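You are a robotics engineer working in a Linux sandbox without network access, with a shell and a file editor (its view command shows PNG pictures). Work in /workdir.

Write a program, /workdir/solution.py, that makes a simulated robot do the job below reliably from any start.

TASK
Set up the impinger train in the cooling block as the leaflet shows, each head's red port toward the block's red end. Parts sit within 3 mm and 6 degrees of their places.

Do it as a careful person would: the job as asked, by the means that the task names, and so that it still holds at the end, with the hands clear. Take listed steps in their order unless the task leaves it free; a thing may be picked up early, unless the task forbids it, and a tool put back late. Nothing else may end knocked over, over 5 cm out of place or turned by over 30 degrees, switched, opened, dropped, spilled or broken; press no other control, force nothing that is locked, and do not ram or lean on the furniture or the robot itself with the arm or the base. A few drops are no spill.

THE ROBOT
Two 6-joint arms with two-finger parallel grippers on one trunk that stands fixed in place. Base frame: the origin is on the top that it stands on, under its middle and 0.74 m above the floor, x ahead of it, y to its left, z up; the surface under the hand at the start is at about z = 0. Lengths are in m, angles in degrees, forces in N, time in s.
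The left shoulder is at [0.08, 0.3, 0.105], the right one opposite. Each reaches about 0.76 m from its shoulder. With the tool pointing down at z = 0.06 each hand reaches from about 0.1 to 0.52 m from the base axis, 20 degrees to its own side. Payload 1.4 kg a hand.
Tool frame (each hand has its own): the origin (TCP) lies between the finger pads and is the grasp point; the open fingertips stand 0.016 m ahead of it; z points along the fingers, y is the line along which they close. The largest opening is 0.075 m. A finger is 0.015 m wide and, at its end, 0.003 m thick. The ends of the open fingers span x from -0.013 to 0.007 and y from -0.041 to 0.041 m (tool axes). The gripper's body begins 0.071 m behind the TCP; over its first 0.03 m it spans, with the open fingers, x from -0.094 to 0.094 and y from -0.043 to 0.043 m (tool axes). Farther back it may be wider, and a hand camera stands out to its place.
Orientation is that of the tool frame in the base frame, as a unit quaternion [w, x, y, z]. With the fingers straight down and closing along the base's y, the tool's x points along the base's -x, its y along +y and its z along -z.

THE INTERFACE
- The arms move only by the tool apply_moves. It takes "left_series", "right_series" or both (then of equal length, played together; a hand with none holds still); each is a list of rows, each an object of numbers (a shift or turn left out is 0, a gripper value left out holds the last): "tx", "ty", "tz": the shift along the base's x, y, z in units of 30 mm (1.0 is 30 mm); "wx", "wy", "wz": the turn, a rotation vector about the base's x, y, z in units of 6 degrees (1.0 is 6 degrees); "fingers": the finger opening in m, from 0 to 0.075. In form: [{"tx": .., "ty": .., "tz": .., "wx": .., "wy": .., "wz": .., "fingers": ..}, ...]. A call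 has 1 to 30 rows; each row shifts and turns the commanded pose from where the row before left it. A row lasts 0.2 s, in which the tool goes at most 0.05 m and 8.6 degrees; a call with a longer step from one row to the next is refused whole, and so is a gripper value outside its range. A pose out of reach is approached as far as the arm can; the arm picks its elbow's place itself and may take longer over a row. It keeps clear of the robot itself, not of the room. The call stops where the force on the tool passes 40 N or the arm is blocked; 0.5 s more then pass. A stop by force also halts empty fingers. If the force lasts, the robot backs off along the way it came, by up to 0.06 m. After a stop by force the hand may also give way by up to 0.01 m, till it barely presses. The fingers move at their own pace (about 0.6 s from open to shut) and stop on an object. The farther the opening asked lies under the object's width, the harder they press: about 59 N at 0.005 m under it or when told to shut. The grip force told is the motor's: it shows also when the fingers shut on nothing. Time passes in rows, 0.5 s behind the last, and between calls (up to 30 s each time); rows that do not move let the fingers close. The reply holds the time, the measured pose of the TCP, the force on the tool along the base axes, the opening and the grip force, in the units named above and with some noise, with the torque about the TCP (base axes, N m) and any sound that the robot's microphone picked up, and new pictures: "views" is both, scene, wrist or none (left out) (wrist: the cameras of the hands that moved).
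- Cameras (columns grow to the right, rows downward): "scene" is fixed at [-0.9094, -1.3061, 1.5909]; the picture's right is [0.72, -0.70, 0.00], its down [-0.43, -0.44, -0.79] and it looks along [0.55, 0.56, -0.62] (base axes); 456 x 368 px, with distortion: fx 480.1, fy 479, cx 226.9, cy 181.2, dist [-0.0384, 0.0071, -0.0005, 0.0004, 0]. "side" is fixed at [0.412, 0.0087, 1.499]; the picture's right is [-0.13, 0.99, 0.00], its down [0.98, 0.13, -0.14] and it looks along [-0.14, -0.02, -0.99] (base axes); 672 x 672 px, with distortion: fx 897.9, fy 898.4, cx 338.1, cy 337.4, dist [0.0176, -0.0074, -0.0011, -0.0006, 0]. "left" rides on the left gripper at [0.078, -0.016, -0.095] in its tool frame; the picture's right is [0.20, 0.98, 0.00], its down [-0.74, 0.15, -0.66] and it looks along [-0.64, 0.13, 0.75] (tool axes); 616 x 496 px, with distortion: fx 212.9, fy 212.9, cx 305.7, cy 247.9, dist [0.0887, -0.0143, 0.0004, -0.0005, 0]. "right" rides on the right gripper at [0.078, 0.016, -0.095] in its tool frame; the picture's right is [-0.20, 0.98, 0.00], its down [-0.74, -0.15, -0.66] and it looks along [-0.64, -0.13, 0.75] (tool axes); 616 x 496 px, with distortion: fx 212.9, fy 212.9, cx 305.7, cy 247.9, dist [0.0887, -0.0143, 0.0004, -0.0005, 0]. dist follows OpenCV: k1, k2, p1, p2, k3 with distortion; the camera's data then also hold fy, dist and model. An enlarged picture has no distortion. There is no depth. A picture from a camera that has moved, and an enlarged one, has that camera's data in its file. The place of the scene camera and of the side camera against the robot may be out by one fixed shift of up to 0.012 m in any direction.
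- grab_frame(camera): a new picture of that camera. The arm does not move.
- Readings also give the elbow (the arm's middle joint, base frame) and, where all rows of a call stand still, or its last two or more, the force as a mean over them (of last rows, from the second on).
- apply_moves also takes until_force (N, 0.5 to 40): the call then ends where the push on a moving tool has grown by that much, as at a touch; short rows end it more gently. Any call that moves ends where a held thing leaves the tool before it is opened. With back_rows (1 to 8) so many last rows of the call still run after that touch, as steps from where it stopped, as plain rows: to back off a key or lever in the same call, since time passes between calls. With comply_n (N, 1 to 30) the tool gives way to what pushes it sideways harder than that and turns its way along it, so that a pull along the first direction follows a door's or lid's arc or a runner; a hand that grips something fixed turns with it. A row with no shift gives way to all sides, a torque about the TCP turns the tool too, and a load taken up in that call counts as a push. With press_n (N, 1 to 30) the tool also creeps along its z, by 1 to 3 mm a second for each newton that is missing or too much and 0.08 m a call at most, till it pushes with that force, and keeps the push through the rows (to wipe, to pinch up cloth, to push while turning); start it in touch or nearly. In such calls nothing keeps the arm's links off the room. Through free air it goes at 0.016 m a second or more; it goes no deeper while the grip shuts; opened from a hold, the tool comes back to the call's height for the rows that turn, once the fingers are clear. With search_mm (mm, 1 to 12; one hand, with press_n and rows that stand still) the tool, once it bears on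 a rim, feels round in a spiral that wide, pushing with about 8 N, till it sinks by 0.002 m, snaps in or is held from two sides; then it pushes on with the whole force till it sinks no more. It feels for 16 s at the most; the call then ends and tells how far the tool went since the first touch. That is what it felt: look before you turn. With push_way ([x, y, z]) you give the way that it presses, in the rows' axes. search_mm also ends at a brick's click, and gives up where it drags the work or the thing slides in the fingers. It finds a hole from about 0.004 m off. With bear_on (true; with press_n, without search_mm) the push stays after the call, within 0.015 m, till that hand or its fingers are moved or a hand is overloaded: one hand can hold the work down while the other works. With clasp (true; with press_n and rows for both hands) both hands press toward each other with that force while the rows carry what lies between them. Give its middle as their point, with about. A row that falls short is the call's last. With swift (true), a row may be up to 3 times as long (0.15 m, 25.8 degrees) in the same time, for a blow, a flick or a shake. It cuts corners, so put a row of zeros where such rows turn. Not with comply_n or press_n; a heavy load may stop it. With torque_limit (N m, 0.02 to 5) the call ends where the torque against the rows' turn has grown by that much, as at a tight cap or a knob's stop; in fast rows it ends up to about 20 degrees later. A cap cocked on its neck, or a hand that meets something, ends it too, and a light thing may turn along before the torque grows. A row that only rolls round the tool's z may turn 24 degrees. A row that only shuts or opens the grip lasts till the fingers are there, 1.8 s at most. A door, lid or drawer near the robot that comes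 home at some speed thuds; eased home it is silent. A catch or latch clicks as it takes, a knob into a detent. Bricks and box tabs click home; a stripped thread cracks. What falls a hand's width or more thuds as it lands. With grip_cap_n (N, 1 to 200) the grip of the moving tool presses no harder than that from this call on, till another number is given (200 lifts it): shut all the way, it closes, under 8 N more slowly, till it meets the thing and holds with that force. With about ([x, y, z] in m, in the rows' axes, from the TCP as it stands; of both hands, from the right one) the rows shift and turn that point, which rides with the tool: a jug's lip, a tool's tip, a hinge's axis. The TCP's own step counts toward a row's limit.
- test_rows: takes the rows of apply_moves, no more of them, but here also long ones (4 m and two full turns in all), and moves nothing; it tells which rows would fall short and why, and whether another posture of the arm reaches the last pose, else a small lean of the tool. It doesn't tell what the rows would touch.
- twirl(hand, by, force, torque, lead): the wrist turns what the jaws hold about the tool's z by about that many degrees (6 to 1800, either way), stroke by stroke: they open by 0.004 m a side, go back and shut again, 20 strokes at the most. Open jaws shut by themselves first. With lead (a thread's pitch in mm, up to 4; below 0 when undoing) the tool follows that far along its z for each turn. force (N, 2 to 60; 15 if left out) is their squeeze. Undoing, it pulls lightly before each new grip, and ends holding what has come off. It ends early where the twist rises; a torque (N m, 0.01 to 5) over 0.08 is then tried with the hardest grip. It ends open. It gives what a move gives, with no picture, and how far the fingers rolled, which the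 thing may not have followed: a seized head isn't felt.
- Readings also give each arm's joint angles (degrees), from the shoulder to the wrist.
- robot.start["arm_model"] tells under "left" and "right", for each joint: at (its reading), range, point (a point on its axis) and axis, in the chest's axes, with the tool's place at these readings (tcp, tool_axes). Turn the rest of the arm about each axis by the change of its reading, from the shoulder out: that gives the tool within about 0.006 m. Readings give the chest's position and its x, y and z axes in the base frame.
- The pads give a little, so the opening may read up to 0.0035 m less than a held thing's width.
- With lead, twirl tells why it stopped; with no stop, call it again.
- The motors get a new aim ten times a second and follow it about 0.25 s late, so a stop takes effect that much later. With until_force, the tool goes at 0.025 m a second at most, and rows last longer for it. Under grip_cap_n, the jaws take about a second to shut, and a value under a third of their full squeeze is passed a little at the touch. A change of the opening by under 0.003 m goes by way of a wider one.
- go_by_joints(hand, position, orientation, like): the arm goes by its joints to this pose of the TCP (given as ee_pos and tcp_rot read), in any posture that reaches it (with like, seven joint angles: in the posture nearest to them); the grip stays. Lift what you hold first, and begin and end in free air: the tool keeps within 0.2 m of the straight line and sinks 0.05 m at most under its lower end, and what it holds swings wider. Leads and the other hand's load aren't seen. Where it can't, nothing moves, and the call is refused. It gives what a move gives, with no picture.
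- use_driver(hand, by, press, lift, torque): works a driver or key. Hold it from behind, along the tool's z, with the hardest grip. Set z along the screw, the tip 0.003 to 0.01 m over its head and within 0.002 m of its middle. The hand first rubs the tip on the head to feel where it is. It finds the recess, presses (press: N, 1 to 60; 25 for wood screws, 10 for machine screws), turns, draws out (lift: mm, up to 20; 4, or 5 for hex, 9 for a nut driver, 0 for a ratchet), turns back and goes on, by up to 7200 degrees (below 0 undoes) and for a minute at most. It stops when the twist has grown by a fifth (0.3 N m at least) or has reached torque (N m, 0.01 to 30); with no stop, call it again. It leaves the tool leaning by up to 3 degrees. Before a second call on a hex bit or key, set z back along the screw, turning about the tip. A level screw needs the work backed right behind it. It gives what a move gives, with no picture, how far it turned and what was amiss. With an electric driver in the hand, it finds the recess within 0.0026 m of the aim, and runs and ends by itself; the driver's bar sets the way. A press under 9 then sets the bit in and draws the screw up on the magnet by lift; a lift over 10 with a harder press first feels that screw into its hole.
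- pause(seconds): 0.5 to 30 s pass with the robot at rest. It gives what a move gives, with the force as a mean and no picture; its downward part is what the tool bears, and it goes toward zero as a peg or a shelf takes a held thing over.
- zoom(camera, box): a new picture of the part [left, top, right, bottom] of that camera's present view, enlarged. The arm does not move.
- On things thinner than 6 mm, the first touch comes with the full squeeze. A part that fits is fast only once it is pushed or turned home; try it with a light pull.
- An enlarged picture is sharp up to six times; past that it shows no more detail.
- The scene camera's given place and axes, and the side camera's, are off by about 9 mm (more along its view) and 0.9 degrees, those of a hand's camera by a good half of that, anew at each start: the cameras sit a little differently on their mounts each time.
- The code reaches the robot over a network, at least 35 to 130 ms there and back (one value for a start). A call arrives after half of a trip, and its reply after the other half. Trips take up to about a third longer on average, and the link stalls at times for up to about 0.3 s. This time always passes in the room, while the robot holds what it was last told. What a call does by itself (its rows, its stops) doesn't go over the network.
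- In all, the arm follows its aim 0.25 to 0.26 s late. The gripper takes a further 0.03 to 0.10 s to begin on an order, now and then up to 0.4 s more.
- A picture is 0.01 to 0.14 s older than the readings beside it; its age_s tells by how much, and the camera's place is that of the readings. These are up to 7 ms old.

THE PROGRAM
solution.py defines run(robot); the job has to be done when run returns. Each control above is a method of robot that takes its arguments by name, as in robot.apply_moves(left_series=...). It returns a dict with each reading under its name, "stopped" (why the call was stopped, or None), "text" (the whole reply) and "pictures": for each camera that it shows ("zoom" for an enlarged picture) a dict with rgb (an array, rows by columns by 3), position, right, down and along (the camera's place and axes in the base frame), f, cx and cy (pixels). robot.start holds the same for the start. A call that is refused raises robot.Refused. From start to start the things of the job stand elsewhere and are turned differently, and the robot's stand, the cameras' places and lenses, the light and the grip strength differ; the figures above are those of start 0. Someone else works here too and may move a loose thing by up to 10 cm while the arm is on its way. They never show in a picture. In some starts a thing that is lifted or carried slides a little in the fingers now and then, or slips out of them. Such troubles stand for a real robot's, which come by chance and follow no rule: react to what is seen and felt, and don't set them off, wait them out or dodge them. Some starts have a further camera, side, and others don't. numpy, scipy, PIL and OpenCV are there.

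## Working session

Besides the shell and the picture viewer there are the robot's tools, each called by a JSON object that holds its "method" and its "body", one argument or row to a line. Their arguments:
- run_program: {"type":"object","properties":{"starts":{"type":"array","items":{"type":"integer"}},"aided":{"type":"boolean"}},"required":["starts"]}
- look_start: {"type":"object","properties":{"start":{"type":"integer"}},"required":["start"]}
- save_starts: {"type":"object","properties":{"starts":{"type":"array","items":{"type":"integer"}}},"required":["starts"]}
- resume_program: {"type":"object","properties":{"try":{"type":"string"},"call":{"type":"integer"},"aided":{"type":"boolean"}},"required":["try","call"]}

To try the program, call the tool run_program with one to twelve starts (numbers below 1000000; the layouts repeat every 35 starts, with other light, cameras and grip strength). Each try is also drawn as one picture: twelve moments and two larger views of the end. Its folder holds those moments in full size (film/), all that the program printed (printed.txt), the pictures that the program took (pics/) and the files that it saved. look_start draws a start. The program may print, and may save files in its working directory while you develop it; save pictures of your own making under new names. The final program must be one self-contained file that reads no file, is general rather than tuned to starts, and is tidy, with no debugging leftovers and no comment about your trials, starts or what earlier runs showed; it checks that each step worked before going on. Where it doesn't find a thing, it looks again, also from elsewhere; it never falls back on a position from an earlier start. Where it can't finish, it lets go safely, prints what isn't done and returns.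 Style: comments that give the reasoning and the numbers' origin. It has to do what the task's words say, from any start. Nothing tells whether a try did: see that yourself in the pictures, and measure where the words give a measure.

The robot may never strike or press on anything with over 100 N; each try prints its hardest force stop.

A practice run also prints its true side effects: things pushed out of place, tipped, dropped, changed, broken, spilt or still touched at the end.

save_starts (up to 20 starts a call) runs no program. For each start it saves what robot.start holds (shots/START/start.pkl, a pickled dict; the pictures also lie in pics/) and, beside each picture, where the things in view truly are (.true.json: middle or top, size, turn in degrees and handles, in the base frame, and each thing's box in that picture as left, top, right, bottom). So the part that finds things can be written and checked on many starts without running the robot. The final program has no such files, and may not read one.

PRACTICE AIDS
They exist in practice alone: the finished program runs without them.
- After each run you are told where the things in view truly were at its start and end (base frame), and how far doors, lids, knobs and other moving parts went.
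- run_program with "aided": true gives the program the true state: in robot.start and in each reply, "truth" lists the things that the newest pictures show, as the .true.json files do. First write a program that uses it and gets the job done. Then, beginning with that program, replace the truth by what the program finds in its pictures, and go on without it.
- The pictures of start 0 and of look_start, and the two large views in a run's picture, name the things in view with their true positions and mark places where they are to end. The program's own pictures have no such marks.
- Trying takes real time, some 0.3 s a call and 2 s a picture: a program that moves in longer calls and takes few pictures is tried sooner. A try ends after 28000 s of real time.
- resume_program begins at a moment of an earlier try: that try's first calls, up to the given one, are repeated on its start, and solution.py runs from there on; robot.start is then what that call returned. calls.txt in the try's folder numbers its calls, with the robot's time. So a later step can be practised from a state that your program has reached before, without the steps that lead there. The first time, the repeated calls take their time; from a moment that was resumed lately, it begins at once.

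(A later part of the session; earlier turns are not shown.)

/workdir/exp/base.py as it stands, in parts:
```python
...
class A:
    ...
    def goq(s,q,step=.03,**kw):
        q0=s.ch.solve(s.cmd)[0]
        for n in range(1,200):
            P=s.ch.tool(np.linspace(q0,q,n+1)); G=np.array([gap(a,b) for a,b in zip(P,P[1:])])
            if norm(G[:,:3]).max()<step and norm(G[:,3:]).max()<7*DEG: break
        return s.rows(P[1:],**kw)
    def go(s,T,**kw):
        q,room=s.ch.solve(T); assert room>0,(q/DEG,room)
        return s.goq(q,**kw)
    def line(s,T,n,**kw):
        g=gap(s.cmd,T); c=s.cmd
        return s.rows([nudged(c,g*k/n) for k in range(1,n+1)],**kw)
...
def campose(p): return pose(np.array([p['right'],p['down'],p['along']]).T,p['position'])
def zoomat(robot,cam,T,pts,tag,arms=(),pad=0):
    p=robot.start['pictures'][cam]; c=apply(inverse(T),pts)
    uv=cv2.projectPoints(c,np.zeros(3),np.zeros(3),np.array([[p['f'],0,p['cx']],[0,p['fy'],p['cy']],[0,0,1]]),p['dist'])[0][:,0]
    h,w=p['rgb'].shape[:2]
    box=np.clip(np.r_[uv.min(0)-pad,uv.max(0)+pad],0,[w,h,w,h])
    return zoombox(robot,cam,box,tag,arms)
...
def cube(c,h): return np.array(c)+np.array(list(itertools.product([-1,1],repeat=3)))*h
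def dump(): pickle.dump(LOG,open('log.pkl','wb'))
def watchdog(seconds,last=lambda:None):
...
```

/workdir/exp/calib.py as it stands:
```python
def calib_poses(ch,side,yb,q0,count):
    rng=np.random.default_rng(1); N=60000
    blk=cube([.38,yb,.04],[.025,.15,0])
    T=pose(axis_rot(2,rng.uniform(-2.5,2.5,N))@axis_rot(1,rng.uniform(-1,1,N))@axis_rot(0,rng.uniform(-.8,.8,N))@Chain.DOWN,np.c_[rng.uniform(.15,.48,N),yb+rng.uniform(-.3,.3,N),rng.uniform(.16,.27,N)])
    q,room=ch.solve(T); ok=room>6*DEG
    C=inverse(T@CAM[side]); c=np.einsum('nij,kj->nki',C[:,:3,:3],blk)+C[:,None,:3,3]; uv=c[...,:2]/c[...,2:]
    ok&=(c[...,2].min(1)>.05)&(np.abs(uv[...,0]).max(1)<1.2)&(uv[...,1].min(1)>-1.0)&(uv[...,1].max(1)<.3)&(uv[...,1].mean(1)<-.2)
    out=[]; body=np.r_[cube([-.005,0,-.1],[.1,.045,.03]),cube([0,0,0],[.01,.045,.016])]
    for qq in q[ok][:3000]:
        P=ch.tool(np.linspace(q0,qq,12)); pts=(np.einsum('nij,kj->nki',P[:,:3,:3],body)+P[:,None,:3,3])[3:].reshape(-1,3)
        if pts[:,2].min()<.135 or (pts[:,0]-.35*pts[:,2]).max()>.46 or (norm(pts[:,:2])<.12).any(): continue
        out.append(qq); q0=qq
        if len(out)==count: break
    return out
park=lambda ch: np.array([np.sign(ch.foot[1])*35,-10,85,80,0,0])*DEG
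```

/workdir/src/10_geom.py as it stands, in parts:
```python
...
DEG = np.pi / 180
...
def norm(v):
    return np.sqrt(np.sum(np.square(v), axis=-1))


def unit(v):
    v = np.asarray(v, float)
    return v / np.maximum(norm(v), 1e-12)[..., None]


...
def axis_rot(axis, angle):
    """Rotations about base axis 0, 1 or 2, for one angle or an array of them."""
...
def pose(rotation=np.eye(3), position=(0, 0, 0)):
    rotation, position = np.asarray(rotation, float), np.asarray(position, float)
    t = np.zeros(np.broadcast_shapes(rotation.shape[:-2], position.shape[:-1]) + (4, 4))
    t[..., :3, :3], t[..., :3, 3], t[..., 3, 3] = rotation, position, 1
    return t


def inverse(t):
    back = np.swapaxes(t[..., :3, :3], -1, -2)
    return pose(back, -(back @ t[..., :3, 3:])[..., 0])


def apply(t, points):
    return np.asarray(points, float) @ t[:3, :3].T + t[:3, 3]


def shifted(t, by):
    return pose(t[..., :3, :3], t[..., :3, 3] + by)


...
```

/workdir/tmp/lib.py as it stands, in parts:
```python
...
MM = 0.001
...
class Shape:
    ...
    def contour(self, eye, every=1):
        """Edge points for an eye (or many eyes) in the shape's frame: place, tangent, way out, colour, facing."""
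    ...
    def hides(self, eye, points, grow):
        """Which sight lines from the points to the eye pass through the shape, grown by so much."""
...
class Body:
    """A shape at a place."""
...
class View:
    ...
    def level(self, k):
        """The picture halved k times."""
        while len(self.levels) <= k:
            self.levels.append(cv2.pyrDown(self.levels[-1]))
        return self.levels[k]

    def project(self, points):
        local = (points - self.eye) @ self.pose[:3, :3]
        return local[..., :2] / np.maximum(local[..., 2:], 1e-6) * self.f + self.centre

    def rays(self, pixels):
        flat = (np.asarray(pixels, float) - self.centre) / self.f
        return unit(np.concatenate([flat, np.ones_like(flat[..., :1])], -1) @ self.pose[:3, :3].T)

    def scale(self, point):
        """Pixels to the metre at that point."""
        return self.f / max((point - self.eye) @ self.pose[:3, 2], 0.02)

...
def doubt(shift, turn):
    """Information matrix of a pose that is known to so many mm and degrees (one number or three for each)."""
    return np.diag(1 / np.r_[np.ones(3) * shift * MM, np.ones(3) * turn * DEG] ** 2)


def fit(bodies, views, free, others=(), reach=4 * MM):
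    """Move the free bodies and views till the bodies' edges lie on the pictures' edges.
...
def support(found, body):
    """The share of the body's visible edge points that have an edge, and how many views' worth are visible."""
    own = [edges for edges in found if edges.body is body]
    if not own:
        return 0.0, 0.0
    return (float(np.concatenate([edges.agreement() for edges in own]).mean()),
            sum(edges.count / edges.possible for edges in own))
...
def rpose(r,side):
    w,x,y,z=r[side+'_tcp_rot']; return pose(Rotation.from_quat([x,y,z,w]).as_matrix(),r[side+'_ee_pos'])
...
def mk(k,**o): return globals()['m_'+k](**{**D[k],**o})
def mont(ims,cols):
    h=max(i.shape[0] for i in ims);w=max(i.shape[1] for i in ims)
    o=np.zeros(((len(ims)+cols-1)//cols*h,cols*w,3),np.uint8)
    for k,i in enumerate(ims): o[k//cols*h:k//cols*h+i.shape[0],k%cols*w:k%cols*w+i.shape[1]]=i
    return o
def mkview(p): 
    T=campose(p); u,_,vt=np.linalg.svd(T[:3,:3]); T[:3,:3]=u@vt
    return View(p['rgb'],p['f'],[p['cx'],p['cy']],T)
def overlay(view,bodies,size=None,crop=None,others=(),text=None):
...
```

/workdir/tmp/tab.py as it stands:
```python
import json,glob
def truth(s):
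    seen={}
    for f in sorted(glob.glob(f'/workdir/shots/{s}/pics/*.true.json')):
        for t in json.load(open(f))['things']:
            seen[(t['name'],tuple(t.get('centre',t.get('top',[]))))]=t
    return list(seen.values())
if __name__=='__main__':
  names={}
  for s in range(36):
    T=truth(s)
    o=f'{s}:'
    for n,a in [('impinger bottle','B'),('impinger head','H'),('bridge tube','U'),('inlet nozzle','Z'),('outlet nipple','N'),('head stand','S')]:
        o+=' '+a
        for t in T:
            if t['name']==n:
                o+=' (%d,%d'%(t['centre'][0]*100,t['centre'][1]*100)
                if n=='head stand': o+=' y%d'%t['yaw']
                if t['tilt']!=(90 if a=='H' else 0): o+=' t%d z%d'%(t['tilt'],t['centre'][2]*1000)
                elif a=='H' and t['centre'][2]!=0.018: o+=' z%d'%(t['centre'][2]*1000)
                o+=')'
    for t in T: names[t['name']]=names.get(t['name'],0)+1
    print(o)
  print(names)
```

View /workdir/tmp/a.png

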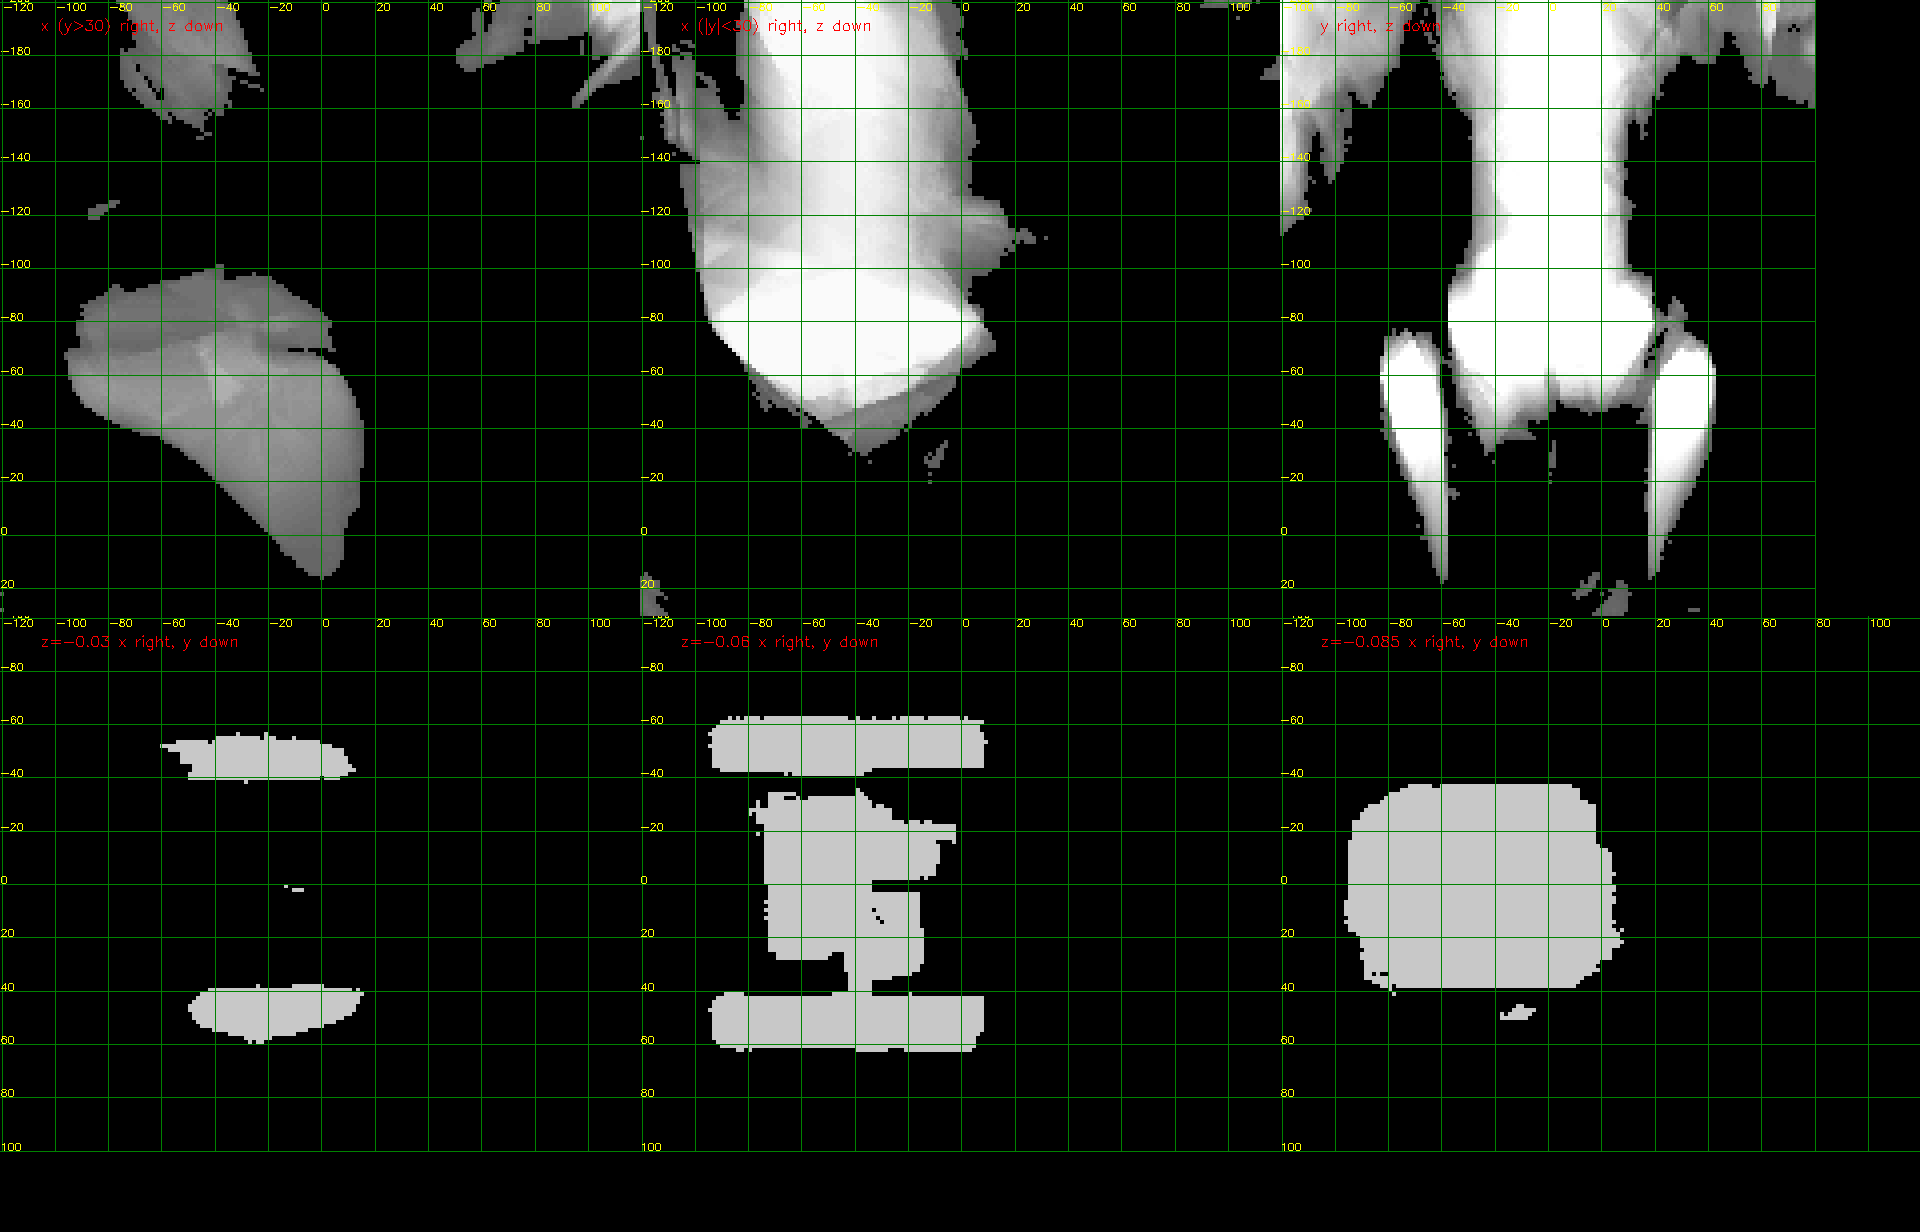

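```bash
cd /workdir; cat > exp/e4.py <<'E'
def run(robot):
    watchdog(200,dump)
    a=A(robot,'left')
    a.line(pose(axis_rot(1,-.15)@a.cmd[:3,:3],a.cmd[:3,3]+[-.04,0,.05]),3)
    S=campose(robot.start['pictures']['side']); p=np.array([.36,-.12,.27]); up=unit(S[:3,3]-p)
    z=np.array([.3,-.42,0]); z=unit(z-up*(z@up))
    b=A(robot,'right'); b.line(pose(axis_rot(1,-.15)@b.cmd[:3,:3],b.cmd[:3,3]+[-.04,0,.05]),3); b.goq(park(b.ch))
    a.goq(np.array([-30,-10,85,75,0,0])*DEG)
    for R,f in ((np.c_[np.cross(up,z),up,z],0),(np.c_[-up,np.cross(z,-up),z],.03)):
        a.go(pose(R,p),fingers=f); a.line(a.cmd,3)
        zoomat(robot,'side',S,apply(a.T(),cube([-.02,0,-.04],.055)),'hand',[a])
        zoomat(robot,'side',S,apply(a.T(),cube([-.0,0,-.15],.16)),'hand',[a])
    dump()
E
cat src/10_geom.py exp/base.py exp/calib.py exp/e4.py > solution.py
cd tmp; cat > t6.py <<'E'
from dims import *
import json,glob
from tab import truth
KIND={'impinger bottle':'bottle','impinger head':'head','bridge tube':'bridge','inlet nozzle':'nozzle','outlet nipple':'nipple'}
def options(t,k):
    sh=mk(k); ti=t['tilt']*DEG; out=[]
    for yaw in np.arange(0,360,12 if ti>.1 else 360)*DEG:
        for roll in ([t['yaw']*DEG] if ti<.1 else [0] if k in('nozzle','nipple') else [0,np.pi]):
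            R=axis_rot(2,yaw)@axis_rot(0,ti)@axis_rot(2,roll); out.append(pose(R,t['centre']-R@sh.middle))
    return sh,out
def find(v,t,k,span):
    sh,opts=options(t,k); g=cv2.GaussianBlur(v.level(1).astype('f4'),(0,0),1.2)
    gx,gy=cv2.Sobel(g,-1,1,0)/8,cv2.Sobel(g,-1,0,1)/8
    maps=[np.tanh(norm(gx*np.cos(a)+gy*np.sin(a))/6) for a in np.arange(8)*np.pi/8]; mean=np.mean(maps,0); maps=[m-.7*mean for m in maps]
    n=int(span*v.f/2); maps=[np.pad(m,n+700) for m in maps]; best=[]
    for T in opts:
        P,Tn,_,c,keep=sh.contour(apply(inverse(T),v.eye),3); keep&=~sh.hides(apply(inverse(T),v.eye),P,-.001)
        uv=v.project(apply(T,P[keep])); dd=v.project(apply(T,P[keep]+1e-4*Tn[keep]))-uv; o=np.round(np.arctan2(dd[:,0],-dd[:,1])/np.pi*8).astype(int)%8
        u=np.clip(uv/2,-690,900).astype(int)+700
        acc=sum(maps[oo][y:y+2*n+1,x:x+2*n+1] for (x,y),oo in zip(u,o))/len(o); j=np.unravel_index(acc.argmax(),acc.shape)
        m=apply(T,sh.middle); ray=v.rays(v.project(m)+2*(np.array(j[::-1])-n)); best.append((acc.max(),shifted(T,v.eye+ray*norm(m-v.eye)-m)))
    res=[]
    for sc,T in sorted(best,key=lambda b:-b[0])[:4]:
        b=Body(k,sh,T); I=doubt(30,2 if t['tilt']==0 else 6); r=unit(b.middle-v.eye); I[:3,:3]+=np.outer(r,r)/.004**2; b.info=I; b.T0=T
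        f,_=fit([b],[v],{b:I},reach=.004); res.append((support(f,b)[0],b))
    return max(res,key=lambda r:r[0])
items=[]
for s in (6,27,35):
    T=json.load(open(f'../shots/{s}/pics/000_side.true.json'))['things']
    for f in sorted(glob.glob(f'../runs/005_start{s}/pics/*zoom.json'))[2:15]:
        p={k:np.array(x) for k,x in json.load(open(f)).items()}; p['rgb']=cv2.imread(f[:-4]+'png')[:,:,::-1].copy(); v=mkview(p)
        t=min([t for t in truth(s) if t['name'] in KIND],key=lambda t:norm(v.project(np.array(t['centre']))-336))
        items.append((*find(v,t,KIND[t['name']],1.3*DEG),v))
for s in (27,21,15):
    for l in pickle.load(open(f'../runs/007_start{s}/log.pkl','rb')):
        if 'thing' in l: v=mkview(l['pic']); items.append((*find(v,l['thing'],KIND[l['tag']],7*DEG),v))
pickle.dump(items,open('parts.pkl','wb'))
for k in D: print(k,np.array([i[0] for i in items if i[1].kind==k]))
E
time timeout 550 python3 t6.py; cat > t7.py <<'E'
from dims import *
items=pickle.load(open('parts.pkl','rb')); ims=[]
for k,n in (('head',5),('bridge',4),('nozzle',3),('nipple',4),('bottle',2)):
    for sc,b,v in sorted([i for i in items if i[1].kind==k],key=lambda i:-i[0]*i[2].scale(i[1].middle))[:n]: ims.append(overlay(v,[b],330,[b],text='%.2f'%sc))
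cv2.imwrite('b.png',mont(ims,6))
E
python3 t7.py
```

```text
block []
head [0.46 0.53 0.07 0.36 0.48 0.2  0.58 0.52 0.49 0.4  0.5  0.44 0.39 0.34 0.47 0.45 0.17 0.44 0.13 0.11]
bottle [0.57 0.58 0.54 0.54 0.56 0.55 0.54 0.46 0.54 0.56 0.52 0.54 0.51 0.5  0.53 0.32 0.45 0.32 0.49 0.56 0.54 0.33 0.23 0.53 0.3  0.29 0.55 0.48 0.39 0.51 0.1 ]
bridge [0.48 0.54 0.58 0.53 0.48 0.38 0.54 0.58 0.5  0.61 0.48 0.38 0.44 0.61]
nozzle [0.91 0.65 0.69 0.6  0.15 0.19]
nipple [0.53 0.47 0.51 0.29 0.55]
real	0m10.059s
user	0m8.075s
sys	0m1.889s
```

{"method": "run_program", "body": {
  "starts": [0],
  "aided": true
}}

```text
start 0: the program ran to its end; ended at 16 s after 12 calls; force stops 0; side effects: none; picture: runs/008_start0/film.png
truly, at the start (base frame, m): impinger bottle middle [0.506, 0.276, 0.053], turned -14.0 degrees; impinger bottle middle [0.16, 0.198, 0.053], turned -142.0 degrees; impinger bottle middle [0.269, 0.201, 0.053], turned 123.0 degrees; impinger bottle middle [0.116, 0.079, 0.053], turned 127.0 degrees; impinger head middle [0.169, -0.102, 0.018], turned -139.0 degrees; impinger head middle [0.589, -0.339, 0.018], turned 66.0 degrees; impinger head middle [0.347, -0.185, 0.031], turned 50.0 degrees; impinger head middle [0.487, -0.013, 0.018], turned 7.0 degrees; bridge tube middle [0.428, 0.129, 0.024], turned -139.0 degrees; bridge tube middle [0.337, 0.161, 0.024], turned 145.0 degrees; bridge tube middle [0.31, -0.03, 0.024], turned 99.0 degrees; inlet nozzle middle [0.12, -0.19, 0.021], turned 171.0 degrees; outlet nipple middle [0.479, 0.106, 0.021], turned -79.0 degrees; head stand middle [0.411, -0.326, 0.048], turned 13.0 degrees; display board middle [0.367, 0.575, 0.007], turned -90.0 degrees; cell block middle [0.265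, 0.585, 0.011], turned -90.0 degrees
truly, at the end (base frame, m): impinger bottle middle [0.506, 0.276, 0.053], turned -14.0 degrees; impinger bottle middle [0.16, 0.198, 0.053], turned -142.0 degrees; impinger bottle middle [0.269, 0.201, 0.053], turned 123.0 degrees; impinger bottle middle [0.116, 0.079, 0.053], turned 127.0 degrees; impinger head middle [0.169, -0.102, 0.018], turned -139.0 degrees; impinger head middle [0.589, -0.339, 0.018], turned 66.0 degrees; impinger head middle [0.347, -0.185, 0.031], turned 50.0 degrees; impinger head middle [0.487, -0.013, 0.018], turned 7.0 degrees; bridge tube middle [0.428, 0.129, 0.024], turned -139.0 degrees; bridge tube middle [0.337, 0.161, 0.024], turned 145.0 degrees; bridge tube middle [0.31, -0.03, 0.024], turned 99.0 degrees; inlet nozzle middle [0.12, -0.19, 0.021], turned 171.0 degrees; outlet nipple middle [0.479, 0.106, 0.021], turned -79.0 degrees; head stand middle [0.411, -0.326, 0.048], turned 13.0 degrees; fittings block middle [0.25, -0.01, 0.01], turned -90.0 degrees; leaflet middle [0.624, 0.03, 0.133], turned -90.0 degrees
```

```bash
cd /workdir/tmp; cat > t8.py <<'E'
from dims import *
L=pickle.load(open('../runs/008_start0/log.pkl','rb')); ims=[]
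for i,l in enumerate(L):
    v=mkview(l['pic']); T=rpose(l['read']['left'],'left'); k=6 if i%2==0 else 2.2
    a0=(-105 if i<2 else -65) if i%2==0 else -180; z0=-95 if i%2==0 else -295
    A_,Z=np.meshgrid(a0+np.arange(780)/k,z0+np.arange(730)/k); P=np.stack([A_*(i<2),A_*(i>=2),Z],-1)*MM
    im=cv2.remap(v.level(0)[:,:,::-1],v.project(apply(T,P)).astype('f4'),None,cv2.INTER_CUBIC); im=(255*(im/255.)**.7).astype('u1')
    for t in range(-300,300,10 if i%2==0 else 50):
        p=int((t-a0)*k); im[:,p:p+1]=im[:,p:p+1]*.75 if p>=0 else im[:,p:p+1]; cv2.putText(im,str(t),(p+1,10),0,.35,(0,255,255))
        p=int((t-z0)*k); im[p:p+1]=im[p:p+1]*.75 if p>=0 else im[p:p+1]; cv2.putText(im,str(t),(0,p-1),0,.35,(0,255,255))
    ims.append(im)
cv2.imwrite('a.png',mont(ims,2))
E
python3 t8.py
```

```text
(no output)
```

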